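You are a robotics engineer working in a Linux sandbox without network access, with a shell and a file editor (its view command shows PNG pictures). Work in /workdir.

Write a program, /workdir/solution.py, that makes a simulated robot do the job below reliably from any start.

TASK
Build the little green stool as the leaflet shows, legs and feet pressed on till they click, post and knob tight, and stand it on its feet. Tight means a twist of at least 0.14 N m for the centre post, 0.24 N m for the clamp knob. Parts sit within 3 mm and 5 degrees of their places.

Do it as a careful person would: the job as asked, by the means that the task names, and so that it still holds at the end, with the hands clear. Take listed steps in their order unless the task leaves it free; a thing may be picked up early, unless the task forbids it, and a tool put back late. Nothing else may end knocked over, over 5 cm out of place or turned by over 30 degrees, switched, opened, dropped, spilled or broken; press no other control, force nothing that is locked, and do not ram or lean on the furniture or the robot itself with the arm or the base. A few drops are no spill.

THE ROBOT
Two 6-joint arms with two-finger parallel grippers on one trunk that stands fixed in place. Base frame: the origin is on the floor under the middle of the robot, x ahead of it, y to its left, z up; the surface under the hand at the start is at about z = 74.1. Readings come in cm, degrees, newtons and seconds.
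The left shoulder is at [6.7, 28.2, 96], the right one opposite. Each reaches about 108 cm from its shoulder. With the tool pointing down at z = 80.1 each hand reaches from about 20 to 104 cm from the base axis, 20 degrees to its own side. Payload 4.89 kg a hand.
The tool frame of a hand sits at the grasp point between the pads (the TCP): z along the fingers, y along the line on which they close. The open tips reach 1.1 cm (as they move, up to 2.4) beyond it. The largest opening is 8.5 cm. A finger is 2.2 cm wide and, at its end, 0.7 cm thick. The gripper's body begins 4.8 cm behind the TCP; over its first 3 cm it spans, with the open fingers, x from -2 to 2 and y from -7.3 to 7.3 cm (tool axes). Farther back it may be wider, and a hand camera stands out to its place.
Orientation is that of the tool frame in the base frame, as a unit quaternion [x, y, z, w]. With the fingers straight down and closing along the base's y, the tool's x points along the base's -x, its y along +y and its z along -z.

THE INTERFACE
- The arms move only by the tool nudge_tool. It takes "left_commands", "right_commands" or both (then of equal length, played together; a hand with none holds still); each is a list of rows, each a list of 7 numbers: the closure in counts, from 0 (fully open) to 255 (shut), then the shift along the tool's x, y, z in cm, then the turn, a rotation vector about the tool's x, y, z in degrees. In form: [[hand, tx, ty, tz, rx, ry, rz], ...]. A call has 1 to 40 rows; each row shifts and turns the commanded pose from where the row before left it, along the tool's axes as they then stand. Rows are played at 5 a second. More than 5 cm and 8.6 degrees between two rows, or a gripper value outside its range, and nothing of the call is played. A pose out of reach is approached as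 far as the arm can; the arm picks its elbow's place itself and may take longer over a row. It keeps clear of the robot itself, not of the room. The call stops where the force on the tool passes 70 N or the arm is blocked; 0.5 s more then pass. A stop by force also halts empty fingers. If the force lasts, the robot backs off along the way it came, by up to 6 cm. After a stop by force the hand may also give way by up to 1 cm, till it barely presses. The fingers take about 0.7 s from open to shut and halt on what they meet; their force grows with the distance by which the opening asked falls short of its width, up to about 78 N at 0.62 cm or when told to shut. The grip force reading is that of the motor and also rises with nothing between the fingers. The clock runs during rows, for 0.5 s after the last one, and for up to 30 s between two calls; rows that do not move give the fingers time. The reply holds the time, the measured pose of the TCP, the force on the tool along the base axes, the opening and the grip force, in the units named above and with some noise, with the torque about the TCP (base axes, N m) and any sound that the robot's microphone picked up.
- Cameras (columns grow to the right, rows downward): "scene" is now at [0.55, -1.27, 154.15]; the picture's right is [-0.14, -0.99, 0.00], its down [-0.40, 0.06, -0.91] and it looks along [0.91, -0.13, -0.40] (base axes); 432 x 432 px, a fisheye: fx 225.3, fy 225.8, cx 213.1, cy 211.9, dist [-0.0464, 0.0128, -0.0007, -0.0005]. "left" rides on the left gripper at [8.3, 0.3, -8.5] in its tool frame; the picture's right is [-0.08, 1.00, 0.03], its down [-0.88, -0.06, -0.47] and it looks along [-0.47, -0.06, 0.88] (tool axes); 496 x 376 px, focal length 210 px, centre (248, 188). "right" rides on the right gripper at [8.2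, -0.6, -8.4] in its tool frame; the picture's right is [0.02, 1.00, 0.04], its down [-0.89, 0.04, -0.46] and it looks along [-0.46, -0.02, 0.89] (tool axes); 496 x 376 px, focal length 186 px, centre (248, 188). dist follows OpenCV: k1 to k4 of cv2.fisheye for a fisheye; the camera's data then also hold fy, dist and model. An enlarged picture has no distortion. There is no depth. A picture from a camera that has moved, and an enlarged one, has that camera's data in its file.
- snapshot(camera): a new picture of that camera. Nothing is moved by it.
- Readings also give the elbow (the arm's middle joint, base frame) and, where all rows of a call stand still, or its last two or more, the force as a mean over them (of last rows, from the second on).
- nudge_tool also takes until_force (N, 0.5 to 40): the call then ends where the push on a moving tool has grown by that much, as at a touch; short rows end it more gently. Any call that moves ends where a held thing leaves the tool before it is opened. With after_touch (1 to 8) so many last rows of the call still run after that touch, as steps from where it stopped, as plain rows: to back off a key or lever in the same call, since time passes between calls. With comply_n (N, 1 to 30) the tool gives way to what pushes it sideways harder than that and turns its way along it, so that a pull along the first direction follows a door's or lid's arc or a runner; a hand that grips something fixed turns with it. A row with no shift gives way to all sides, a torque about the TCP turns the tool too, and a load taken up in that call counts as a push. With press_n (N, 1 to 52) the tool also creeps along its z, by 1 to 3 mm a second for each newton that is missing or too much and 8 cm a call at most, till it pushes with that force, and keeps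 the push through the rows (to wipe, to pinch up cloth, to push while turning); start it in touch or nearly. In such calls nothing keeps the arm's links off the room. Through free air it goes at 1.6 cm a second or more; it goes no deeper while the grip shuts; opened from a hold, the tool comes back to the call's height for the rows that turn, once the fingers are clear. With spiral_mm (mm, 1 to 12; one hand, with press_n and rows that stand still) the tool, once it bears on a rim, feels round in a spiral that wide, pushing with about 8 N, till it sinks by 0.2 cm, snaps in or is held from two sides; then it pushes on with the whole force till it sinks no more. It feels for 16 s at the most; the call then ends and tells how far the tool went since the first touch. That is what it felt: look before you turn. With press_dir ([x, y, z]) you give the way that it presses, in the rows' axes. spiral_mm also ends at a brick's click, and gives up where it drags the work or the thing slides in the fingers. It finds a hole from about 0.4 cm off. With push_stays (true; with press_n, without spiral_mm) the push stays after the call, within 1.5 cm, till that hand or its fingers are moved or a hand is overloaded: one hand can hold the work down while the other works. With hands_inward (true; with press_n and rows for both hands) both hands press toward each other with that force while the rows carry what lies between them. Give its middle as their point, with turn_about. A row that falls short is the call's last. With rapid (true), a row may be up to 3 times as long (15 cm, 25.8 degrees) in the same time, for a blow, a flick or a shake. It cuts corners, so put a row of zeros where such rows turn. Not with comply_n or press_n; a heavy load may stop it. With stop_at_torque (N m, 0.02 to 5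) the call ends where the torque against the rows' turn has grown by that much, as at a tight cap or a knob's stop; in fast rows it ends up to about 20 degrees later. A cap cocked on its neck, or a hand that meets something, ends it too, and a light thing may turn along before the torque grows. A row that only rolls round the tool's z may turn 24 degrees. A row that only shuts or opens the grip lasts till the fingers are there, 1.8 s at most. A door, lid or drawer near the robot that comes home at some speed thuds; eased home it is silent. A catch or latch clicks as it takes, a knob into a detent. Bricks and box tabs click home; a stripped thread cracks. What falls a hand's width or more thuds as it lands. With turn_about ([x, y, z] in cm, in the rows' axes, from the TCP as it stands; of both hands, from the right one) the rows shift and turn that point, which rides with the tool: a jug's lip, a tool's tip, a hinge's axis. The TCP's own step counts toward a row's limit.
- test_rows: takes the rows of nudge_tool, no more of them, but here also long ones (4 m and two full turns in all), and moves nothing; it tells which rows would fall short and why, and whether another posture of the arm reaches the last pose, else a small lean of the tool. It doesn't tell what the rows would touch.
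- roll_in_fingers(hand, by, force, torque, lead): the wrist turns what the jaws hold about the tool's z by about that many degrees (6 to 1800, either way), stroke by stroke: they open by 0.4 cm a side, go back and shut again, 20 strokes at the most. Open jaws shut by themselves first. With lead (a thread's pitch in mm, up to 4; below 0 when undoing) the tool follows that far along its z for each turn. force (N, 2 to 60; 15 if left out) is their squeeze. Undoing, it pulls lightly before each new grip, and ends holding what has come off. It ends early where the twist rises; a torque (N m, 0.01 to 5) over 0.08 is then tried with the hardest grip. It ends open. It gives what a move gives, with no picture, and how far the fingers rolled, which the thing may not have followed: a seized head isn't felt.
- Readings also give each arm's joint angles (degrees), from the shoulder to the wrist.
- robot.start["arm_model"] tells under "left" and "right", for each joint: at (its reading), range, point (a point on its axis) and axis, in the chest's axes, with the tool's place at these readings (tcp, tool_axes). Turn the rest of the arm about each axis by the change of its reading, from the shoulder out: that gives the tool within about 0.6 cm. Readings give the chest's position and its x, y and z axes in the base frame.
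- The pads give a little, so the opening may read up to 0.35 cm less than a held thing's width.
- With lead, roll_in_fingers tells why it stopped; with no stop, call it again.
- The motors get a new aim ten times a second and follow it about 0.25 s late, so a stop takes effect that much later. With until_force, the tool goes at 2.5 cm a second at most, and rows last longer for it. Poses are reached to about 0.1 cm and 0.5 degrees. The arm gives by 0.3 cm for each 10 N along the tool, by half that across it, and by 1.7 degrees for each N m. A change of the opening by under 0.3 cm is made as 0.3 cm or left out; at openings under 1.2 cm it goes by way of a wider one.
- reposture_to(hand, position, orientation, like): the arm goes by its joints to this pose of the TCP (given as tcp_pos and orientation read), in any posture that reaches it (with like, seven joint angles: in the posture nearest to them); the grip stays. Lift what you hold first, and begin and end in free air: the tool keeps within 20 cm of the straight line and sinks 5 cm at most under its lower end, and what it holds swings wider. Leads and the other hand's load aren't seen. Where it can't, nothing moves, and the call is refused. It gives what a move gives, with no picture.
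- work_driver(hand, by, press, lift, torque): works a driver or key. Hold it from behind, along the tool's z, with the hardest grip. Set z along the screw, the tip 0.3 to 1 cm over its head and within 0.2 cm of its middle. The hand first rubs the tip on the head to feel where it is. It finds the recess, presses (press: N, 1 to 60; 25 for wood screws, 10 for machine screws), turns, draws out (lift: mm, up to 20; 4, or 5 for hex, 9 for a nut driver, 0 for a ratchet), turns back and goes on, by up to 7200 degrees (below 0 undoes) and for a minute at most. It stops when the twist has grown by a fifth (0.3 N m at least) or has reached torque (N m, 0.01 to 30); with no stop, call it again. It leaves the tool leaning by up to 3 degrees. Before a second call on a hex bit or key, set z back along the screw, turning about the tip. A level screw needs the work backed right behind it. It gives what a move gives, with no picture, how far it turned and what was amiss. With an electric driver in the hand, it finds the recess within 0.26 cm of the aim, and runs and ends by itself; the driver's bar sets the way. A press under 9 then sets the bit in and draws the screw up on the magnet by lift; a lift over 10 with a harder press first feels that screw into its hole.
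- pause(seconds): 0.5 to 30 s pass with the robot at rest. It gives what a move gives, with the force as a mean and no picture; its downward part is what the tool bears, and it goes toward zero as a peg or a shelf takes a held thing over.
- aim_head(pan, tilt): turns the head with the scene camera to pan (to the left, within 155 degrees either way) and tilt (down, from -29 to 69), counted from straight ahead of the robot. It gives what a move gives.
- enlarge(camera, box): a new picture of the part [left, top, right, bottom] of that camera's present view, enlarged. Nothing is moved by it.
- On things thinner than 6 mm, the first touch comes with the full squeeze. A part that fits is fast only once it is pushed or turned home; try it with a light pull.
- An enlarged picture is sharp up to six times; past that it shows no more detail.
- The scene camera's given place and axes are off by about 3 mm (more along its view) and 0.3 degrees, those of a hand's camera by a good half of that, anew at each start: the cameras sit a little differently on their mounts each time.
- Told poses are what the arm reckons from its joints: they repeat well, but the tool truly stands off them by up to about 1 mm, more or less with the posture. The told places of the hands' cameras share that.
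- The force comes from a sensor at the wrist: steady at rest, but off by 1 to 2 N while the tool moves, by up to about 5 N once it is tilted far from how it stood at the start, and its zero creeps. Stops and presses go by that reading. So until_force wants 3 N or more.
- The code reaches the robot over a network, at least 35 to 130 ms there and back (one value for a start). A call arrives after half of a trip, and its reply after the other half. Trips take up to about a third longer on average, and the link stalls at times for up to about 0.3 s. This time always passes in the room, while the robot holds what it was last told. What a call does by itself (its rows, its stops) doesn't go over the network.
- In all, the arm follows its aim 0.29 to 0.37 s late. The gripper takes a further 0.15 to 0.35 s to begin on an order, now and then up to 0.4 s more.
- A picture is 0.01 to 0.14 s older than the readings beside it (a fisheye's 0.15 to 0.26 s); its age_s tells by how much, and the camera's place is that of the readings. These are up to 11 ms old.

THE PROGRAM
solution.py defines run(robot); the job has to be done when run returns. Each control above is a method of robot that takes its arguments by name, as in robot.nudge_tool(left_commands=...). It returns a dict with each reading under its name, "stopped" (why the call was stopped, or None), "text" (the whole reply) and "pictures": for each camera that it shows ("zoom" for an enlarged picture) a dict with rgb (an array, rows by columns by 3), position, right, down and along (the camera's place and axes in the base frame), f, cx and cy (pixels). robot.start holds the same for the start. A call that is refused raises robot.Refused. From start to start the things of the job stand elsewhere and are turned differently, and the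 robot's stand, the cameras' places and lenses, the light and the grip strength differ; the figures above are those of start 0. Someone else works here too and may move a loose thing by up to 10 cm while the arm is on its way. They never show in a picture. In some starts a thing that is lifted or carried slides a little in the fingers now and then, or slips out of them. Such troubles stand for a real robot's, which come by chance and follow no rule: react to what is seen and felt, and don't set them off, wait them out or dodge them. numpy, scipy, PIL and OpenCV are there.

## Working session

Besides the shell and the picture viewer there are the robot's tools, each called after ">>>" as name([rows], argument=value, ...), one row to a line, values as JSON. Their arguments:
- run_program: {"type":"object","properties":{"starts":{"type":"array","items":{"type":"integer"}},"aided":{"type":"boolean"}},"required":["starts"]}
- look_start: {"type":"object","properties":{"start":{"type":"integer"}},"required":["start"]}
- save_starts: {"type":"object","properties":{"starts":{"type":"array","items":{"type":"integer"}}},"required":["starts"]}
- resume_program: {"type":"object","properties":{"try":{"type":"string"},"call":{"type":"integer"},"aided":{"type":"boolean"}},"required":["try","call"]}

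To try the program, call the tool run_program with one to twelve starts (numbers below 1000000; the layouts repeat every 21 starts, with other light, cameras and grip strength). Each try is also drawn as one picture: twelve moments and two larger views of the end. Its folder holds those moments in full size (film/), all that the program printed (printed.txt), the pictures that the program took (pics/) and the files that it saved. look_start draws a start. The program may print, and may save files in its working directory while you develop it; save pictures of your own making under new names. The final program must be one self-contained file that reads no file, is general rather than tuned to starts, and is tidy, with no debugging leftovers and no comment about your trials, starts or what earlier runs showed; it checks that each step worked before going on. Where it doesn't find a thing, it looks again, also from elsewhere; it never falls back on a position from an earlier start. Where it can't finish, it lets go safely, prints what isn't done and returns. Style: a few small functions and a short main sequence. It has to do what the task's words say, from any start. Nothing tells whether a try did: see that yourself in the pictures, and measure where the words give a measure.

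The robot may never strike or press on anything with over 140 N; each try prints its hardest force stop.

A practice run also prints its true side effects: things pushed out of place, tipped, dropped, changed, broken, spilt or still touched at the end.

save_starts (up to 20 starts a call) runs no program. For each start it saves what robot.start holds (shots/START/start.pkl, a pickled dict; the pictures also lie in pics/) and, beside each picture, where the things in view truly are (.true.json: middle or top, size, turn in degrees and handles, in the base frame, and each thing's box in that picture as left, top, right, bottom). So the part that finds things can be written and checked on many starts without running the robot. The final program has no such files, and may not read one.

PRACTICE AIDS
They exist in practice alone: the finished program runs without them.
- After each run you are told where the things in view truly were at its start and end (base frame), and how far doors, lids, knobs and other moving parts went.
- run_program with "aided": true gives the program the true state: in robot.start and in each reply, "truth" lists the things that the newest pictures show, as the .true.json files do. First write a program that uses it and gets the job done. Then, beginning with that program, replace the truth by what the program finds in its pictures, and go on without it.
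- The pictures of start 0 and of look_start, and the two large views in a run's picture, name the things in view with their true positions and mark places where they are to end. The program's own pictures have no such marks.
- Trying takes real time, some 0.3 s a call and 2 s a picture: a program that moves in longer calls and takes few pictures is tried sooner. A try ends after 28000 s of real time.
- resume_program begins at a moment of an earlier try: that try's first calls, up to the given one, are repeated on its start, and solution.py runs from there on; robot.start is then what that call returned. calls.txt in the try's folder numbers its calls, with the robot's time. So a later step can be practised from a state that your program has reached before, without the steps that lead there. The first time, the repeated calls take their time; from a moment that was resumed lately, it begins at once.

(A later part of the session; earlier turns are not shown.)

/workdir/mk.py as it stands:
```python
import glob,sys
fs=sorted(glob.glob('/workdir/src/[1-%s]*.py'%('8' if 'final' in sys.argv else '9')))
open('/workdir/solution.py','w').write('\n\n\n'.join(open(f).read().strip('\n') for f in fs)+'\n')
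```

>>> run_program(starts=[83,84,85,86,87,88,89,90,91,92,96,103])

```text
start 83: the program ran to its end; ended at 986 s after 579 calls; force stops 0; side effects: none; picture: runs/053_start83/film.png
truly, at the start (base frame, cm): stool seat middle [84.0, 0.8, 75.6], turned 13.0 degrees; cross brace middle [92.2, -37.6, 75.4], turned -98.0 degrees; centre post middle [65.1, 30.3, 75.9], turned 57.0 degrees; stool leg middle [66.4, 24.6, 81.7], turned -148.0 degrees; stool leg middle [63.5, 36.3, 75.3], turned -156.0 degrees; stool leg middle [92.6, 35.2, 75.3], turned -92.0 degrees; stool leg middle [92.2, 22.2, 75.3], turned -123.0 degrees; clamp knob middle [67.0, -26.4, 75.5], turned -11.0 degrees; rubber foot middle [62.1, 16.4, 75.6], turned -161.0 degrees; rubber foot middle [66.9, -42.1, 75.6], turned 173.0 degrees; rubber foot middle [73.4, -45.8, 75.6], turned -26.0 degrees; rubber foot middle [71.2, -37.8, 75.6], turned 102.0 degrees; stool brace insert middle [79.0, -36.0, 74.4], turned -79.0 degrees; stool leg insert middle [73.2, 25.7, 75.3], turned -74.0 degrees
truly, at the end (base frame, cm): stool seat middle [77.9, -3.9, 87.6], turned -9.0 degrees; cross brace middle [77.8, -3.9, 80.1], turned 171.0 degrees; stool leg middle [68.5, -8.4, 81.7], turned -26.0 degrees; stool leg middle [70.4, 3.4, 81.7], turned 108.0 degrees; stool leg middle [85.3, -11.1, 81.7], turned -72.0 degrees; stool leg middle [87.2, 0.7, 81.7], turned -70.0 degrees; rubber foot middle [68.5, -8.4, 74.8], turned -12.0 degrees; rubber foot middle [85.3, -11.1, 74.8], turned -152.0 degrees; rubber foot middle [70.4, 3.4, 74.8], turned 111.0 degrees; rubber foot middle [87.2, 0.7, 74.8], turned 179.0 degrees
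The stool is built and stands on its feet.

start 84: the program ran to its end; ended at 1294 s after 750 calls; force stops 0; side effects: none; picture: runs/053_start84/film.png
truly, at the start (base frame, cm): stool seat middle [76.5, -11.6, 75.9], turned -103.0 degrees; cross brace middle [76.2, -54.3, 75.8], turned -158.0 degrees; centre post middle [67.8, 19.5, 76.1], turned 19.0 degrees; stool leg middle [74.5, 31.6, 75.9], turned 139.0 degrees; stool leg middle [75.8, 13.9, 82.1], turned -60.0 degrees; stool leg middle [87.5, 30.8, 75.6], turned 179.0 degrees; stool leg middle [93.7, 18.9, 75.6], turned 81.0 degrees; clamp knob middle [63.4, 10.4, 75.8], turned -104.0 degrees; rubber foot middle [66.3, -30.0, 76.0], turned -119.0 degrees; rubber foot middle [61.8, -45.1, 76.0], turned 179.0 degrees; rubber foot middle [69.6, -35.3, 76.0], turned -117.0 degrees; rubber foot middle [74.2, -36.0, 76.0], turned 69.0 degrees; stool leg insert middle [76.1, 18.7, 75.6], turned -99.0 degrees; stool brace insert middle [76.8, -40.9, 74.8], turned -106.0 degrees
truly, at the end (base frame, cm): stool seat middle [80.3, -10.8, 87.9], turned -33.0 degrees; cross brace middle [80.4, -10.8, 80.5], turned -33.0 degrees; stool leg middle [84.2, -20.4, 82.0], turned -120.0 degrees; stool leg middle [69.9, -11.2, 82.0], turned -153.0 degrees; stool leg middle [90.7, -10.4, 82.0], turned -116.0 degrees; stool leg middle [76.5, -1.2, 82.0], turned 46.0 degrees; rubber foot middle [69.9, -11.2, 75.2], turned -95.0 degrees; rubber foot middle [84.2, -20.4, 75.2], turned -176.0 degrees; rubber foot middle [90.7, -10.4, 75.2], turned 98.0 degrees; rubber foot middle [76.5, -1.2, 75.2], turned -21.0 degrees
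Mishap: the left hand missed the post.
Mishap: the post did not go on.
Mishap: the post slipped out of the right hand.
Mishap: the foot slipped out of the right hand.
The stool is built and stands on its feet.

start 85: the program ran to its end; ended at 341 s after 201 calls; force stops 0; side effects: none; picture: runs/053_start85/film.png
truly, at the start (base frame, cm): stool seat middle [82.2, -6.9, 76.0], turned -79.0 degrees; cross brace middle [92.9, -42.0, 75.9], turned 1.0 degrees; centre post middle [81.5, 6.5, 75.5], turned 101.0 degrees; stool leg middle [71.0, 25.9, 76.5], turned -47.0 degrees; stool leg middle [71.1, 18.6, 76.5], turned -36.0 degrees; stool leg middle [93.9, 43.6, 75.7], turned -124.0 degrees; stool leg middle [99.0, 30.7, 75.7], turned -103.0 degrees; clamp knob middle [73.6, -46.5, 75.9], turned -44.0 degrees; rubber foot middle [75.5, 15.7, 76.1], turned 19.0 degrees; rubber foot middle [70.0, -35.3, 76.0], turned 121.0 degrees; rubber foot middle [95.7, -25.0, 75.3], turned -21.0 degrees; rubber foot middle [65.4, -46.3, 75.9], turned 44.0 degrees; stool brace insert middle [79.6, -37.1, 74.8], turned -86.0 degrees; stool leg insert middle [81.0, 21.1, 75.7], turned -77.0 degrees
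truly, at the end (base frame, cm): stool seat middle [87.0, -17.0, 76.8], turned 53.0 degrees; cross brace middle [92.9, -42.0, 75.9], turned 1.0 degrees; centre post middle [86.9, -16.7, 81.8], turned -63.0 degrees; stool leg middle [71.0, 25.9, 76.5], turned -47.0 degrees; stool leg middle [71.1, 18.6, 76.5], turned -36.0 degrees; stool leg middle [93.9, 43.6, 75.7], turned -124.0 degrees; stool leg middle [99.0, 30.7, 75.7], turned -103.0 degrees; clamp knob middle [73.6, -46.5, 75.9], turned -45.0 degrees; rubber foot middle [75.5, 15.7, 76.1], turned 19.0 degrees; rubber foot middle [70.0, -35.3, 76.0], turned 121.0 degrees; rubber foot middle [95.7, -25.0, 75.3], turned -21.0 degrees; rubber foot middle [65.4, -46.3, 75.9], turned 44.0 degrees
Mishap: the post did not go on.
Mishap: the seat is no longer where it was seen.
Mishap: the seat is not to be seen.
Mishap: the seat is not to be seen.
Mishap: the right hand did not get to its place.
Mishap: the right hand did not get to its place.
Mishap: the seat is not to be seen.
Mishap: the seat is not to be seen.
Mishap: the seat is not to be seen.
Not done: fit a post, tighten the post, fit a leg, fit a leg, fit a leg, fit a leg, fit a brace, fit a knob, tighten the knob, fit a foot, fit a foot, fit a foot, fit a foot, stand the stool on its feet.

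start 86: the program ran to its end; ended at 1470 s after 816 calls; force stops 0; side effects: none; picture: runs/053_start86/film.png
truly, at the start (base frame, cm): stool seat middle [84.1, -4.3, 76.5], turned -1.0 degrees; cross brace middle [83.5, -41.7, 76.5], turned -100.0 degrees; centre post middle [65.2, 11.1, 76.0], turned 80.0 degrees; stool leg middle [77.7, 27.3, 77.0], turned -177.0 degrees; stool leg middle [68.1, 30.7, 76.8], turned 125.0 degrees; stool leg middle [92.3, 33.6, 76.2], turned 75.0 degrees; stool leg middle [99.8, 17.0, 76.2], turned 12.0 degrees; clamp knob middle [75.1, 22.2, 76.3], turned -128.0 degrees; rubber foot middle [64.9, -30.4, 76.5], turned -117.0 degrees; rubber foot middle [65.8, -50.8, 76.5], turned 146.0 degrees; rubber foot middle [65.8, -36.0, 76.5], turned -129.0 degrees; rubber foot middle [62.8, -45.9, 76.5], turned -4.0 degrees; stool brace insert middle [76.2, -40.2, 75.3], turned -94.0 degrees; stool leg insert middle [82.3, 20.0, 76.2], turned -93.0 degrees
truly, at the end (base frame, cm): stool seat middle [79.1, -7.5, 88.4], turned -17.0 degrees; cross brace middle [79.0, -7.5, 81.0], turned 163.0 degrees; stool leg middle [85.4, -15.7, 82.5], turned 145.0 degrees; stool leg middle [72.7, 0.6, 82.5], turned -12.0 degrees; stool leg middle [88.9, -4.3, 82.5], turned -66.0 degrees; stool leg middle [69.3, -10.8, 82.5], turned 54.0 degrees; rubber foot middle [72.7, 0.6, 75.8], turned -90.0 degrees; rubber foot middle [69.3, -10.8, 75.8], turned -138.0 degrees; rubber foot middle [85.4, -15.7, 75.8], turned -18.0 degrees; rubber foot middle [88.9, -4.3, 75.8], turned 77.0 degrees
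Mishap: the foot slipped out of the right hand.
Mishap: the foot is no longer where it was seen.
Mishap: the foot did not go on.
Mishap: the foot is no longer where it was seen.
The stool is built and stands on its feet.

start 87: the program ran to its end; ended at 417 s after 209 calls; force stops 0; side effects: none; picture: runs/053_start87/film.png
truly, at the start (base frame, cm): stool seat middle [87.1, -12.3, 75.5], turned -43.0 degrees; cross brace middle [90.3, -47.7, 75.7], turned 38.0 degrees; centre post middle [76.5, -1.4, 75.0], turned 136.0 degrees; stool leg middle [84.4, 37.2, 75.2], turned -86.0 degrees; stool leg middle [77.4, 18.1, 76.0], turned -3.0 degrees; stool leg middle [106.2, 12.5, 75.2], turned -154.0 degrees; stool leg middle [91.8, 13.0, 81.6], turned 3.0 degrees; clamp knob middle [70.6, 21.6, 75.4], turned -114.0 degrees; rubber foot middle [75.0, -31.8, 75.6], turned 76.0 degrees; rubber foot middle [67.4, -46.1, 75.6], turned 119.0 degrees; rubber foot middle [75.8, -39.1, 75.6], turned -105.0 degrees; rubber foot middle [69.0, -35.4, 75.6], turned -78.0 degrees; stool brace insert middle [81.7, -39.8, 74.4], turned -107.0 degrees; stool leg insert middle [82.8, 17.1, 75.2], turned -85.0 degrees
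truly, at the end (base frame, cm): stool seat middle [87.1, -12.3, 75.5], turned -43.0 degrees; cross brace middle [90.3, -47.7, 75.7], turned 38.0 degrees; centre post middle [78.9, -1.3, 75.0], turned -53.0 degrees; stool leg middle [84.4, 37.2, 75.2], turned -86.0 degrees; stool leg middle [77.4, 18.1, 76.0], turned -3.0 degrees; stool leg middle [106.2, 12.5, 75.2], turned -154.0 degrees; stool leg middle [91.8, 13.0, 81.6], turned 3.0 degrees; clamp knob middle [70.6, 21.6, 75.4], turned -114.0 degrees; rubber foot middle [75.0, -31.8, 75.6], turned 76.0 degrees; rubber foot middle [67.4, -46.1, 75.6], turned 119.0 degrees; rubber foot middle [75.8, -39.1, 75.6], turned -105.0 degrees; rubber foot middle [69.0, -35.4, 75.6], turned -78.0 degrees
Mishap: the post slipped out of the left hand.
Mishap: there is no way to take a post.
Mishap: there is no way to take a post.
Mishap: there is no way to take a post.
Mishap: there is no way to take a post.
Mishap: there is no way to take a post.
Mishap: there is no way to take a post.
Mishap: there is no way to take a post.
Mishap: there is no way to take a post.
Not done: fit a post, tighten the post, fit a leg, fit a leg, fit a leg, fit a leg, fit a brace, fit a knob, tighten the knob, fit a foot, fit a foot, fit a foot, fit a foot, stand the stool on its feet.

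start 88: the program ran to its end; ended at 1110 s after 659 calls; force stops 0; side effects: none; picture: runs/053_start88/film.png
truly, at the start (base frame, cm): stool seat middle [87.9, -1.7, 74.9], turned 101.0 degrees; cross brace middle [92.9, -39.6, 74.9], turned 70.0 degrees; centre post middle [64.8, 6.0, 74.4], turned -106.0 degrees; stool leg middle [66.5, 37.6, 74.9], turned 146.0 degrees; stool leg middle [64.7, 19.8, 75.3], turned 72.0 degrees; stool leg middle [97.2, 20.9, 74.6], turned 4.0 degrees; stool leg middle [93.6, 27.3, 74.6], turned 2.0 degrees; clamp knob middle [74.9, -47.0, 74.8], turned 22.0 degrees; rubber foot middle [75.5, -24.8, 75.0], turned 55.0 degrees; rubber foot middle [72.7, -34.2, 75.0], turned 11.0 degrees; rubber foot middle [72.2, -29.9, 75.0], turned -76.0 degrees; rubber foot middle [69.0, 24.0, 74.9], turned 127.0 degrees; stool brace insert middle [83.2, -35.4, 73.8], turned -87.0 degrees; stool leg insert middle [77.9, 26.2, 74.6], turned -83.0 degrees
truly, at the end (base frame, cm): stool seat middle [82.0, -3.5, 86.8], turned 161.0 degrees; cross brace middle [82.0, -3.4, 79.4], turned 161.0 degrees; stool leg middle [88.1, -11.8, 80.9], turned -105.0 degrees; stool leg middle [91.8, -0.5, 80.9], turned -90.0 degrees; stool leg middle [75.9, 4.8, 80.9], turned 120.0 degrees; stool leg middle [72.1, -6.4, 80.9], turned 29.0 degrees; rubber foot middle [72.1, -6.4, 74.2], turned 121.0 degrees; rubber foot middle [88.1, -11.8, 74.2], turned -75.0 degrees; rubber foot middle [91.8, -0.5, 74.2], turned 86.0 degrees; rubber foot middle [75.9, 4.8, 74.2], turned 52.0 degrees
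Mishap: the seat is no longer where it was seen.
Mishap: there is no way to hand the leg over.
Mishap: the left hand missed the foot.
The stool is built and stands on its feet.

start 89: the program ran to its end; ended at 1136 s after 601 calls; force stops 0; side effects: none; picture: runs/053_start89/film.png
truly, at the start (base frame, cm): stool seat middle [83.2, 1.4, 75.5], turned 103.0 degrees; cross brace middle [85.8, -33.6, 75.6], turned 112.0 degrees; centre post middle [72.1, 33.9, 75.8], turned 2.0 degrees; stool leg middle [67.9, 27.2, 76.0], turned 96.0 degrees; stool leg middle [76.9, 51.5, 75.3], turned 95.0 degrees; stool leg middle [102.7, 32.8, 75.3], turned 23.0 degrees; stool leg middle [94.6, 45.8, 75.3], turned -134.0 degrees; clamp knob middle [71.0, -28.0, 75.5], turned -139.0 degrees; rubber foot middle [70.0, -20.6, 75.6], turned -100.0 degrees; rubber foot middle [71.5, -40.4, 75.6], turned 17.0 degrees; rubber foot middle [73.0, 17.9, 75.6], turned -169.0 degrees; rubber foot middle [73.1, -33.4, 75.6], turned 121.0 degrees; stool brace insert middle [80.2, -30.1, 74.5], turned -78.0 degrees; stool leg insert middle [78.9, 28.0, 75.3], turned -78.0 degrees
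truly, at the end (base frame, cm): stool seat middle [78.7, 2.2, 87.2], turned -168.0 degrees; cross brace middle [78.7, 2.2, 80.0], turned -168.0 degrees; stool leg middle [85.6, 9.6, 81.5], turned -52.0 degrees; stool leg middle [69.4, 6.1, 81.5], turned 61.0 degrees; stool leg middle [71.9, -5.3, 81.5], turned -143.0 degrees; rubber foot middle [69.4, 6.1, 74.8], turned -68.0 degrees; rubber foot middle [71.9, -5.3, 74.8], turned 17.0 degrees; rubber foot middle [85.6, 9.6, 74.8], turned 168.0 degrees
The stool is built and stands on its feet.

start 90: the program ran to its end; ended at 1086 s after 631 calls; force stops 0; side effects: none; picture: runs/053_start90/film.png
truly, at the start (base frame, cm): stool seat middle [83.6, -10.6, 76.5], turned -177.0 degrees; cross brace middle [94.7, -35.4, 76.6], turned -141.0 degrees; centre post middle [76.5, 21.9, 76.7], turned -128.0 degrees; stool leg middle [73.4, 30.0, 76.9], turned -85.0 degrees; stool leg middle [77.7, 1.1, 76.2], turned 85.0 degrees; stool leg middle [106.0, 16.0, 76.2], turned 125.0 degrees; stool leg middle [104.8, 10.9, 76.2], turned -46.0 degrees; clamp knob middle [75.4, -46.7, 76.4], turned 3.0 degrees; rubber foot middle [74.7, -31.2, 76.6], turned 132.0 degrees; rubber foot middle [71.6, 15.2, 76.5], turned 128.0 degrees; rubber foot middle [67.8, -29.3, 75.7], turned 73.0 degrees; rubber foot middle [70.7, -38.4, 76.2], turned 4.0 degrees; stool brace insert middle [85.5, -38.4, 75.4], turned -91.0 degrees; stool leg insert middle [84.7, 20.2, 76.2], turned -96.0 degrees
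truly, at the end (base frame, cm): stool seat middle [82.9, -7.8, 88.5], turned -175.0 degrees; cross brace middle [82.9, -7.8, 81.0], turned -175.0 degrees; stool leg middle [90.8, -1.1, 82.6], turned 31.0 degrees; stool leg middle [75.0, -14.4, 82.6], turned -7.0 degrees; stool leg middle [73.9, -2.6, 82.6], turned -129.0 degrees; rubber foot middle [91.9, -13.0, 75.7], turned 158.0 degrees; rubber foot middle [75.0, -14.4, 75.7], turned 162.0 degrees; rubber foot middle [90.8, -1.1, 75.7], turned -3.0 degrees; rubber foot middle [73.9, -2.6, 75.7], turned -175.0 degrees
Mishap: the leg slipped out of the left hand.
The stool is built and stands on its feet.

start 91: the program ran to its end; ended at 1808 s after 1143 calls; force stops 0; side effects: none; picture: runs/053_start91/film.png
truly, at the start (base frame, cm): stool seat middle [89.9, -11.7, 75.8], turned -147.0 degrees; cross brace middle [99.4, -50.8, 75.7], turned -118.0 degrees; centre post middle [66.2, 18.6, 76.0], turned 4.0 degrees; stool leg middle [65.6, 10.1, 75.9], turned -97.0 degrees; stool leg middle [92.6, 3.1, 75.5], turned 101.0 degrees; stool leg middle [93.5, 29.9, 75.5], turned -88.0 degrees; stool leg middle [87.3, 17.2, 81.7], turned 8.0 degrees; clamp knob middle [74.6, -52.7, 75.7], turned -67.0 degrees; rubber foot middle [79.7, -33.2, 75.9], turned 169.0 degrees; rubber foot middle [69.1, 7.4, 75.8], turned -18.0 degrees; rubber foot middle [78.0, -40.8, 75.9], turned -70.0 degrees; rubber foot middle [74.7, -46.5, 75.9], turned 102.0 degrees; stool brace insert middle [88.9, -46.3, 74.7], turned -105.0 degrees; stool leg insert middle [77.8, 18.4, 75.5], turned -69.0 degrees
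truly, at the end (base frame, cm): stool seat middle [77.1, -14.7, 75.8], turned -86.0 degrees; cross brace middle [96.1, -21.1, 74.5], turned -85.0 degrees; centre post middle [77.1, -14.7, 80.2], turned -60.0 degrees; stool leg middle [82.2, -6.2, 81.4], turned 126.0 degrees; stool leg middle [71.9, -23.3, 81.4], turned -78.0 degrees; stool leg middle [83.4, -22.5, 81.4], turned -10.0 degrees; stool leg middle [70.8, -7.0, 81.4], turned 90.0 degrees; clamp knob middle [74.6, -52.7, 75.7], turned -67.0 degrees; rubber foot middle [79.7, -33.2, 75.9], turned 169.0 degrees; rubber foot middle [69.1, 7.4, 75.8], turned -18.0 degrees; rubber foot middle [78.0, -40.8, 75.9], turned -70.0 degrees; rubber foot middle [74.7, -46.5, 75.9], turned 102.0 degrees
Mishap: the brace slipped out of the right hand.
Mishap: no good hold on the brace was found.
Mishap: no good hold on the brace was found.
Mishap: no good hold on the brace was found.
Mishap: no good hold on the brace was found.
Mishap: no good hold on the brace was found.
Mishap: no good hold on the brace was found.
Mishap: the brace slipped out of the right hand.
Mishap: no good hold on the brace was found.
Not done: fit a brace, fit a knob, tighten the knob, fit a foot, fit a foot, fit a foot, fit a foot, stand the stool on its feet.

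start 92: the program ran to its end; ended at 1064 s after 591 calls; force stops 0; side effects: none; picture: runs/053_start92/film.png
truly, at the start (base frame, cm): stool seat middle [85.9, 3.4, 75.2], turned 12.0 degrees; cross brace middle [94.7, -25.8, 75.4], turned 107.0 degrees; centre post middle [74.2, 33.3, 75.4], turned 59.0 degrees; stool leg middle [70.9, 39.5, 74.9], turned -144.0 degrees; stool leg middle [85.7, 22.3, 81.1], turned 115.0 degrees; stool leg middle [99.0, 31.3, 74.9], turned -78.0 degrees; stool leg middle [102.2, 40.8, 74.9], turned -74.0 degrees; clamp knob middle [76.1, -21.0, 75.1], turned -162.0 degrees; rubber foot middle [81.1, -28.6, 75.3], turned -168.0 degrees; rubber foot middle [80.5, -33.9, 75.3], turned 124.0 degrees; rubber foot middle [75.8, 17.5, 75.2], turned -66.0 degrees; stool leg insert middle [83.9, 26.6, 74.9], turned -73.0 degrees; stool brace insert middle [90.4, -27.2, 74.1], turned -73.0 degrees
truly, at the end (base frame, cm): stool seat middle [81.9, 0.0, 86.7], turned -179.0 degrees; cross brace middle [82.0, 0.0, 79.5], turned 1.0 degrees; stool leg middle [73.9, -5.9, 81.0], turned 66.0 degrees; stool leg middle [73.7, 5.5, 81.0], turned 99.0 degrees; stool leg middle [90.0, 5.8, 81.0], turned -65.0 degrees; rubber foot middle [73.7, 5.5, 74.5], turned -112.0 degrees; rubber foot middle [90.0, 5.8, 74.5], turned 172.0 degrees; rubber foot middle [73.9, -5.9, 74.5], turned -113.0 degrees
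The stool is built and stands on its feet.

start 96: the program ran to its end; ended at 1356 s after 786 calls; force stops 0; side effects: ks leg0 on the floor; ks leg1 on the floor; ks leg2 on the floor; ks leg3 on the floor; ks foot0 on the floor; ks foot1 on the floor; picture: runs/053_start96/film.png
truly, at the start (base frame, cm): stool seat middle [87.6, -3.9, 75.5], turned -4.0 degrees; cross brace middle [88.2, -34.6, 75.7], turned 139.0 degrees; centre post middle [86.7, 46.9, 75.0], turned 45.0 degrees; stool leg middle [74.6, 35.6, 75.9], turned 3.0 degrees; stool leg middle [75.3, 23.1, 75.9], turned -31.0 degrees; stool leg middle [103.8, 21.5, 75.2], turned -77.0 degrees; stool leg middle [101.3, 17.7, 80.6], turned -154.0 degrees; clamp knob middle [84.1, 14.1, 74.6], turned -98.0 degrees; rubber foot middle [74.6, -27.0, 75.6], turned 69.0 degrees; rubber foot middle [68.9, -42.0, 75.6], turned 82.0 degrees; rubber foot middle [64.6, -25.4, 75.6], turned 85.0 degrees; rubber foot middle [68.9, -37.4, 75.6], turned -169.0 degrees; stool brace insert middle [79.0, -31.7, 74.4], turned -84.0 degrees; stool leg insert middle [84.0, 27.5, 75.2], turned -106.0 degrees
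truly, at the end (base frame, cm): stool seat middle [8.0, 32.9, 13.0], turned -11.0 degrees; cross brace middle [8.1, 32.9, 5.3], turned -11.0 degrees
Mishap: the knob did not go on.
Mishap: the fingers did not get round the knob.
Mishap: the fingers did not get round the knob.
Mishap: the fingers did not get round the knob.
Mishap: the fingers did not get round the knob.
Mishap: the fingers did not get round the knob.
Mishap: the fingers did not get round the knob.
Mishap: the fingers met something beside the foot.
Mishap: the seat is not to be seen.
The stool is built and stands on its feet.

start 103: the program ran to its end; ended at 1282 s after 752 calls; force stops 0; side effects: none; picture: runs/053_start103/film.png
truly, at the start (base frame, cm): stool seat middle [87.8, -5.3, 75.9], turned -109.0 degrees; cross brace middle [87.0, -34.5, 75.8], turned -20.0 degrees; centre post middle [75.4, 25.0, 76.1], turned -113.0 degrees; stool leg middle [85.9, 30.2, 82.2], turned 153.0 degrees; stool leg middle [84.0, 35.8, 76.4], turned -177.0 degrees; stool leg middle [105.8, 25.2, 75.6], turned -106.0 degrees; stool leg middle [102.7, 32.6, 81.4], turned -146.0 degrees; clamp knob middle [89.1, 14.6, 75.7], turned 178.0 degrees; rubber foot middle [73.3, -24.9, 75.9], turned 84.0 degrees; rubber foot middle [67.1, -41.1, 75.9], turned 74.0 degrees; rubber foot middle [72.0, -30.1, 75.9], turned 117.0 degrees; rubber foot middle [70.2, -34.9, 75.9], turned 66.0 degrees; stool leg insert middle [85.5, 25.3, 75.6], turned -89.0 degrees; stool brace insert middle [80.5, -36.2, 74.7], turned -104.0 degrees
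truly, at the end (base frame, cm): stool seat middle [86.9, -6.2, 88.2], turned 179.0 degrees; cross brace middle [87.0, -6.3, 80.5], turned -1.0 degrees; stool leg middle [95.7, -0.3, 82.1], turned -153.0 degrees; stool leg middle [78.4, 0.0, 82.1], turned 100.0 degrees; stool leg middle [78.1, -12.2, 82.1], turned 35.0 degrees; stool leg middle [95.5, -12.5, 82.1], turned 144.0 degrees; clamp knob middle [86.9, -6.2, 79.0], turned 64.0 degrees; rubber foot middle [95.7, -0.3, 75.1], turned 163.0 degrees; rubber foot middle [78.4, 0.0, 75.1], turned 105.0 degrees; rubber foot middle [95.5, -12.5, 75.1], turned 141.0 degrees; rubber foot middle [78.1, -12.2, 75.1], turned 28.0 degrees
Mishap: the foot slipped out of the right hand.
The stool is built and stands on its feet.
```

```bash
cd /workdir && ls && wc -l src/*.py && ls runs | tail -15 && cat c.sh r.sh b.sh
```

```text
b.sh
c.sh
chk.py
dev.py
ds.py
ed.py
exp
lost.py
mk.py
mont.py
ortho0.py
pics
r.sh
runs
shots
show.sh
solution.py
src
st.py
st2.py
st3.py
st4.py
st5.py
start0
summ.py
summ.txt
t1.py
t10.py
t11.py
t12.py
t13.py
t14.py
t15.py
t16.py
t17.py
t18.py
t19.py
t2.py
t20.py
t21.py
t22.py
t23.py
t24.py
t3.py
t4.py
t5.py
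t6.py
t7.py
t8.py
t9.py
vt.py
x_chain.py
x_drop.py
x_flip.py
x_one.py
x_stock.py
x_teeter.py
x_tight.py
x_two.py
   73 src/10_geometry.py
  192 src/20_arms.py
   93 src/30_shapes.py
  224 src/40_vision.py
  266 src/50_survey.py
   55 src/55_stray.py
  307 src/60_planning.py
  190 src/70_bench.py
  392 src/80_steps.py
  104 src/90_debug.py
 1896 total
051_start81
051_start82
052_start82
053_start103
053_start83
053_start84
053_start85
053_start86
053_start87
053_start88
053_start89
053_start90
053_start91
053_start92
053_start96
sed -e "s/'turn_about': \[[^]]*\],\? \?//" -e 's/  */ /g' -e 's/(right hand)//;s/(left hand)//' -e 's/the force on the tool changed by as much as was asked/touch/' -e 's/the torque grew by the amount asked/torque/' -e "s/'//g" | grep -v 'enlarge\|snapshot' | cut -c1-${1:-200}
# usage: sh r.sh runs/NNN_startS call [extra.py]
cd /workdir; sh b.sh; echo "_RESUME='$(base64 -w0 $1/state$(printf %04d $2).pkl)'" >> solution.py; [ -n "$3" ] && cat $3 >> solution.py; true
python /workdir/mk.py $1
```

```bash
cd /workdir && cat src/80_steps.py
```

```text
# ---------------------------------------------------------------- handling

def pinch(arm, width):
    """Closes lightly on something soft, by degrees, till the grip is steady."""
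    forces = [0.0]
    for squeeze in (-0.2, 0.3, 0.3) + (0.62,) * 5:
        if min(forces[-2:]) < 7.5 or np.ptp(forces[-2:]) > 3:
            arm.grip(width - squeeze)
            forces.append(arm.reading('gripper_force'))


def close_on(arm, part):
    """Shuts the fingers without a jolt, and checks that they have the part. Returns it as it is held.

    A rubber foot is only pinched. A post or leg that lay askew between the pads may stay so.
    """
    skew = abs(part.axis @ arm.pose[:3, 1])
    width = (LENGTH if part.kind in CAPS and skew > 0.8 else WIDTH)[part.kind] * part.scale
    if part.kind == 'foot':
        pinch(arm, width)
    else:
        for opening in (width + 0.3, width, 0):
            arm.grip(opening)
    excess = arm.reading('opening') - width
    if arm.empty or not -0.45 * width < excess < 0.27 + 4 * skew * (part.kind in RODS):
        raise Failed(f'the {arm.name} hand missed the {part.kind}')
    return gripped(part, arm.pose, max(excess - 0.1, 0) / 2.8)


def reach_round(bench, arm, part, T):
    """Brings the open fingers down round a part, nudging it to their middle if they stop short.

    What still stops them is noted as a snag.
    """
    arm.move(backed(T, 5.5 if part.upright and LENGTH[part.kind] > 5 else 3.7))
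    if arm.feel(T, 5, 0.4) and 0.6 < apart(arm.pose, T) < 2.6:
        arm.rise(0.2)
        for width in (WIDTH[part.kind] + 0.3, arm.width):
            arm.grip(width)
        arm.feel(T, 9)
    if apart(arm.pose, T) > 0.8:
        tips = [(0, side * (arm.width / 2 + 0.35), tip_reach(arm.width)) for side in (-1, 1)]
        bench.snags += [Part('snag', pose(tip), 1.0) for tip in placed(arm.pose, tips)]
        raise Failed(f'the fingers met something beside the {part.kind}')


def pick(bench, parts, places=()):
    """Lifts one of these parts off the table, and returns the arm that holds it."""
    part, arm, T, width = choose_grasp(bench.arms, parts, bench.things + bench.snags, places)
    if part is not bench.stray:
        arm.width = max(width, 6.5)
        part = bench.inspect(arm, part, T)
        part, arm, T, width = choose_grasp(bench.arms, [part], bench.things + bench.snags, places)
    arm.width = width
    bench.go(arm, backed(T, 7.5))
    reach_round(bench, arm, part, T)
    arm.held = close_on(arm, part)
    bench.loose, bench.snags = [other for other in bench.loose if other is not part], []
    for at in bench.seat.vacant(part.kind) if places else ():
        if apart(part.pose, bench.seat.place(at)) < 1.5 and holds_fast(bench, arm):
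            bench.seat.fitted += ((part.kind, at),)
            arm.release()
            raise Failed(f'the {part.kind} was taken for loose, but it is fast in its place')
    way_out = [moved(arm.pose, Z), backed(moved(arm.pose, Z), 9)] if part is bench.stray else [moved(arm.pose, 4 * Z)]
    arm.move(*map(arm.drawn_in, way_out), step=1.2)
    return arm


def set_down(bench, arm):
    """Lowers the load onto a free spot till the table bears it, lets go and draws back. Returns it as it lies."""
    T = choose_spot(arm, arm.held, arm.pose, bench.things)
    bench.go(arm, moved(T, 2.5 * Z))
    arm.feel(moved(T, -0.8 * Z), 4 + 3 * (arm.held.kind == 'seat'), 0.2)
    part = arm.held.carried(arm.pose)
    if part.kind == 'seat':
        bench.seat = settled(part, bench.table)
    else:
        bench.loose.append(part)
    arm.release()
    arm.move(backed(arm.pose, 5))
    return part


def make_safe(bench):
    """Lays a leg on the table that would roll off the insert at the least jolt."""
    legs, bench.teetering = bench.teetering, []
    set_down(bench, pick(bench, legs))


def bring_near(bench):
    """Moves the seat nearer, if it is too far to be worked on from above and there is a better spot."""
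    def remoteness(seat):
        return max(np.hypot(*(seat.point(at) - bench.rig.right.base)[:2]) for at in seat.vacant('foot'))

    def gain():
        with contextlib.suppress(Failed):
            seat, arm, T, _ = choose_grasp(bench.arms, [bench.seat], bench.things, ())
            goal = choose_spot(arm, gripped(seat, T), T, bench.others)
            return remoteness(seat) - remoteness(seat.carried(goal @ inverse(T)))
        return 0

    if remoteness(bench.seat) > 86 and gain() > 2.5:
        set_down(bench, pick(bench, [bench.seat]))


def hand_over(bench, giver, places):
    """Passes the load to the other hand, which takes it from another side."""
    taker = giver.other

    def second_grasp():
        options = [(0.1 * rank + 3 * (not can_fit(taker, gripped(giver.held, T), places)), T)
                   for rank, T in enumerate(second_grasps(giver.held))]
        return cheapest(options, lambda T: 0, f'hand the {giver.held.kind} over')[0]

    T = choose_meeting(giver, second_grasp(), bench.seat, bench.others)
    bench.go(giver, moved(T, max(bench.lift(giver, T), bench.lift(taker, taker.unwound(T @ second_grasp()))) * Z))
    taker.width = WIDTH[giver.held.kind] + SLACK
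    bench.travel({taker: backed(taker.unwound(giver.pose @ second_grasp()), 9)})
    bench.review_load(giver, [bench.eyes[taker]])
    T = taker.unwound(giver.pose @ second_grasp())
    taker.move(backed(T, 5.5))
    if taker.feel(T, 8, 0.5):
        raise Failed('the hands did not meet as planned')
    taker.held = close_on(taker, giver.held.carried(giver.pose))
    giver.release()
    giver.move(backed(giver.pose, 6))
    return taker


def fetch(bench, kind):
    """Gets a part of this kind into a hand, held so that it can be fitted."""
    places = [bench.seat.place(at) for at in bench.seat.vacant(kind)]
    arm = next((arm for arm in bench.arms if arm.held), None) or pick(bench, bench.find(kind), places)
    for _ in range(6):
        bench.review_load(arm)
        if can_fit(arm, arm.held, places):
            return arm
        if second_grasps(arm.held):
            arm = hand_over(bench, arm, places)
        else:
            arm = pick(bench, [set_down(bench, arm)], places)
    raise Failed(f'no good hold on the {kind} was found')


# ---------------------------------------------------------------- fitting

# How far above its place a part first meets what it goes onto, and the twist that makes it tight (N m).
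LEAD = dict(post=1.25, leg=3.2, brace=6.25, knob=1.0, foot=1.45)
TIGHT = dict(post=0.14, knob=0.24)
STROKE = 320


def line_up(bench, arm, at):
    """Holds the load just over its place, after a look at both. Returns the tool's pose with the load home."""
    kind, obstacles = arm.held.kind, Obstacles(bench.things)
    hover = (LEAD[kind] + 1.5) * Z

    def in_view(T):
        across = T[:2, 0]
        return abs(across @ unit(T[:2, 3])) + across @ (T[:3, 3] - bench.seat.middle)[:2] / 20

    def wound_up(T):
        return abs(arm.posture(T)[0][3] - arm.side * STROKE / 2) / 30

    def surcharge(T):
        return obstacles.arm_cost(arm, [moved(T, Z), moved(T, hover)], WIDTH[kind] + SLACK)

    def best(cost):
        options = [(cost(T), T) for T in fitting_poses(arm.held, bench.seat.place(at))]
        return cheapest(options, surcharge, f'fit the {kind}')[0]

    bench.go(arm, moved(best(in_view), hover))
    bench.review_load(arm)
    if kind in TIGHT:
        bench.go(arm, moved(best(wound_up), hover))
    bench.review_seat(arm)
    home = best(lambda T: angle(T[:3, 0], arm.pose[:3, 0]))
    arm.move(moved(home, (LEAD[kind] + 0.7) * Z))
    arm.tare()
    return home


def enter(arm, home):
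    """Lowers the load, feels round for the way in if it stops on a rim, and tells whether it went in."""
    rim = home[2, 3] + LEAD[arm.held.kind] - min(1.2, 0.4 * LEAD[arm.held.kind])
    arm.feel(moved(home, -0.3 * Z), 5, 0.25)
    if arm.pose[2, 3] > rim:
        arm.press(12, spiral_mm=6)
    return arm.pose[2, 3] < rim


def holds_fast(bench, arm):
    """Lifts the load a little, and tells whether the seat comes along."""
    arm.ease()
    low = arm.pose
    arm.move(moved(low, 1.2 * Z), step=0.5)
    seen = fit(bench.seat.carried(pose(0.5 * Z)), bench.seat_views(arm), (0.5, 0.5, 1, 2, 2, 5), 1.3)
    arm.move(low, step=0.5)
    if seen.quality < 0.42:
        arm.release()
        raise Failed('the seat has shifted')
    return (seen.pose @ inverse(bench.seat.pose) @ low - low)[2, 3] > 0.45


def stroke(arm, held, force):
    """Turns a part clockwise as far as the wrist goes, and tells whether its twist stopped that."""
    count = int(np.clip((arm.side * arm.posture(arm.pose)[0][3] + STROKE / 2) / 8, 1, 40))
    return arm.press(force, [arm.row(spin=-8 * held.axis)] * count, turn_about=held.middle.tolist(),
                     stop_at_torque=0.8 * TIGHT[held.kind])


def screw_on(bench, arm, home):
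    """Sets the load on its stud and turns it once round. Tells whether the thread has caught."""
    if arm.held.kind == 'knob':
        arm.feel(home, 4, 0.2)
    elif not enter(arm, home):
        return False
    stroke(arm, arm.held, 10)
    return holds_fast(bench, arm)


def comes_tight(arm, kind):
    """Twists on by degrees, pushing ever harder, and tells whether the twist gets well past the one asked."""
    twist = 0.0
    for force in np.linspace(10, 24, 18):
        if twist < 1.8 * TIGHT[kind]:
            arm.press(force, [arm.row(), arm.row(spin=1.3 * Z)] + [arm.row()] * 3)
            twist = max(twist, arm.strain[1])
    return twist > 1.25 * TIGHT[kind]


def tighten(bench, kind):
    """Screws a part down, stroke by stroke, till it is tight. The push keeps the seat from turning along."""
    part = Part(kind, bench.seat.place(STEPS[kind][0]), bench.seat.scale)
    T = pose(part.point(GRIP[kind][0] * Z) + (TIPS + 0.2) * Z, DOWN)
    arm = min(bench.arms, key=lambda arm: apart(arm.pose, T) + 100 * (not arm.reaches(T, 1)))
    arm.width = WIDTH[kind] + SLACK
    T = arm.rolls(T, arm.side * STROKE / 2)[-1]
    bench.go(arm, backed(T, 5))
    if arm.feel(T, 5, 0.5):
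        raise Failed(f'the fingers did not get round the {kind}')
    if arm.grip() < 1.5:
        bench.seat.fitted = bench.seat.fitted[:-1]
        raise Failed(f'the {kind} is not in its place')
    for _ in range(12):
        arm.tare()
        tight = stroke(arm, close_on(arm, part), 16) and comes_tight(arm, kind)
        arm.ease()
        arm.release()
        if tight:
            bench.tight.add(kind)
            return arm.move(backed(arm.pose, 5))
        arm.move(*arm.rolls(pose(T[:3, 3], frame(-Z, arm.pose[:3, 0])), arm.side * STROKE / 2))
    raise Failed(f'the {kind} does not come tight')


def push_top(arm, part):
    """Pushes on a part's top with the shut fingertips, and a little harder if it does not click."""
    clicks = arm.rig.clicks
    edge = [-np.clip(8 * arm.pose[2, 0], -1, 1), 0, tip_reach(0)]
    top = moved(arm.pose, part.point(LENGTH[part.kind] * Z) - placed(arm.pose, edge))
    arm.move(moved(top, 1.5 * Z))
    arm.grip()
    if arm.feel(moved(top, -0.5 * Z)):
        arm.press(52)
        if arm.rig.clicks == clicks:
            arm.rise(-0.45)
        arm.ease()
    arm.move(moved(top, 1.5 * Z))


def press_on(bench, arm, home):
    """Presses the load on till it clicks: a leg in the fingers, a foot or a stubborn leg by its top."""
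    clicks, part = arm.rig.clicks, arm.held.carried(home)
    if not enter(arm, home):
        return False
    for force in (30, 52):
        if part.kind == 'leg' and arm.rig.clicks == clicks:
            arm.press(force)
    if arm.rig.clicks == clicks:
        arm.ease()
        arm.release()
        push_top(arm, part)
    if arm.rig.clicks > clicks:
        return True
    arm.grip(WIDTH[part.kind] + SLACK)
    arm.feel(home)
    arm.held = close_on(arm, part)
    return holds_fast(bench, arm)


def lay_on(_, arm, home):
    """Lowers the brace over the legs, and tells whether it is down on the post."""
    return enter(arm, home) and arm.pose[2, 3] < home[2, 3] + 0.7


FASTEN = dict(post=screw_on, leg=press_on, brace=lay_on, knob=screw_on, foot=press_on)


def mount(bench, kind):
    """Fetches one part and fits it, at the vacant place that the other arm would reach worst."""
    if not bench.loads and bench.stray not in bench.loose:
        bring_near(bench)
    arm = fetch(bench, kind)
    at = max((at for at in bench.seat.vacant(kind) if can_fit(arm, arm.held, [bench.seat.place(at)])),
             key=lambda at: np.linalg.norm(bench.seat.point(at) - arm.other.base))
    for _ in range(3):
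        done = FASTEN[kind](bench, arm, line_up(bench, arm, at))
        bench.seat.fitted += ((kind, at),) * bool(done)
        arm.ease()
        if done and arm.held:
            arm.release()
        arm.move(moved(arm.pose, (4 if done else 1.5) * Z))
        if done:
            return
    if kind in CAPS:  # Their ends look much alike: one that won't go on may be upside down.
        arm.held = arm.held.reversed()
    raise Failed(f'the {kind} did not go on')


def quarter_turn(bench):
    """Lays the stool on its side, or rolls it from there onto its feet and lets it down on an open finger."""
    arm, grip, carried, rolled = choose_quarter_turn(bench.arms, bench.seat, bench.others)
    arm.width, width, poses = 4.8, WIDTH['leg'] if bench.seat.upright else 2.4, guiding(rolled, grip)
    bench.go(arm, backed(bench.seat.pose @ grip, 5))
    bench.review_seat(arm)
    if arm.feel(bench.seat.pose @ grip, 6, 0.5) or abs(arm.grip() - width) > 0.5:
        raise Failed(f'the {arm.name} hand missed the stool')
    arm.held = bench.seat.at(inverse(grip))
    arm.move(*(stage.pose @ grip for stage in carried), step=1.0)
    arm.feel(moved(poses[0], -0.8 * Z), 7, 0.2)
    for start, goal in zip(poses, poses[1:4]):
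        arm.press(6, arm.rows([goal], 0.7, start))
    arm.release()
    bench.seat = rolled[-1]
    arm.move(*poses[4:], backed(poses[-1], 5), step=0.8)
    bench.survey(VANTAGES[0])


# ---------------------------------------------------------------- the job

def free_hands(bench, keep_parts=False):
    """Opens the empty hands and draws them back, and sets down what the others hold."""
    for arm in bench.arms:
        if not arm.held and arm.pose[2, 3] < bench.table + 32:
            arm.release()
            arm.move(arm.drawn_in(backed(arm.pose, 6)))
    for arm in bench.arms:
        if arm.held and (arm.held.kind == 'seat' or not keep_parts):
            set_down(bench, arm)


def remaining(bench):
    """What is still to be done, in the leaflet's order: a name, a step and its arguments."""
    steps = [] if bench.calibrated else [('find the parts', Bench.calibrate)]
    steps += [('take a leg off the edge of the insert', make_safe)] if bench.teetering else []
    for kind in STEPS:
        steps += [(f'fit a {kind}', mount, kind)] * len(bench.seat.vacant(kind))
        if kind in TIGHT and kind not in bench.tight:
            steps.append((f'tighten the {kind}', tighten, kind))
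    return steps + ([] if bench.seat.axis[2] < -0.9 else [('stand the stool on its feet', quarter_turn)])


def wind_up(bench):
    """Lets go of everything, clears the hands away and tells how far the job got."""
    for _ in range(2):
        for step in (free_hands, Bench.park):
            with contextlib.suppress(Failed):
                step(bench)
    undone = ', '.join(name for name, *_ in remaining(bench))
    print(f'Not done: {undone}.' if undone else 'The stool is built and stands on its feet.')


def run(robot):
    bench, mishaps = Bench(Rig(robot)), 0
    for _ in range(50):
        if not remaining(bench) or mishaps > 8:
            break
        try:
            if mishaps:
                free_hands(bench, keep_parts=mishaps != 4)
                if bench.calibrated:
                    bench.take_stock()
            for _, step, *arguments in remaining(bench)[:1]:
                step(bench, *arguments)
            mishaps = 0
        except (Failed, np.linalg.LinAlgError, cv2.error) as mishap:
            print(f'Mishap: {mishap}.')
            mishaps += 1
    wind_up(bench)
```

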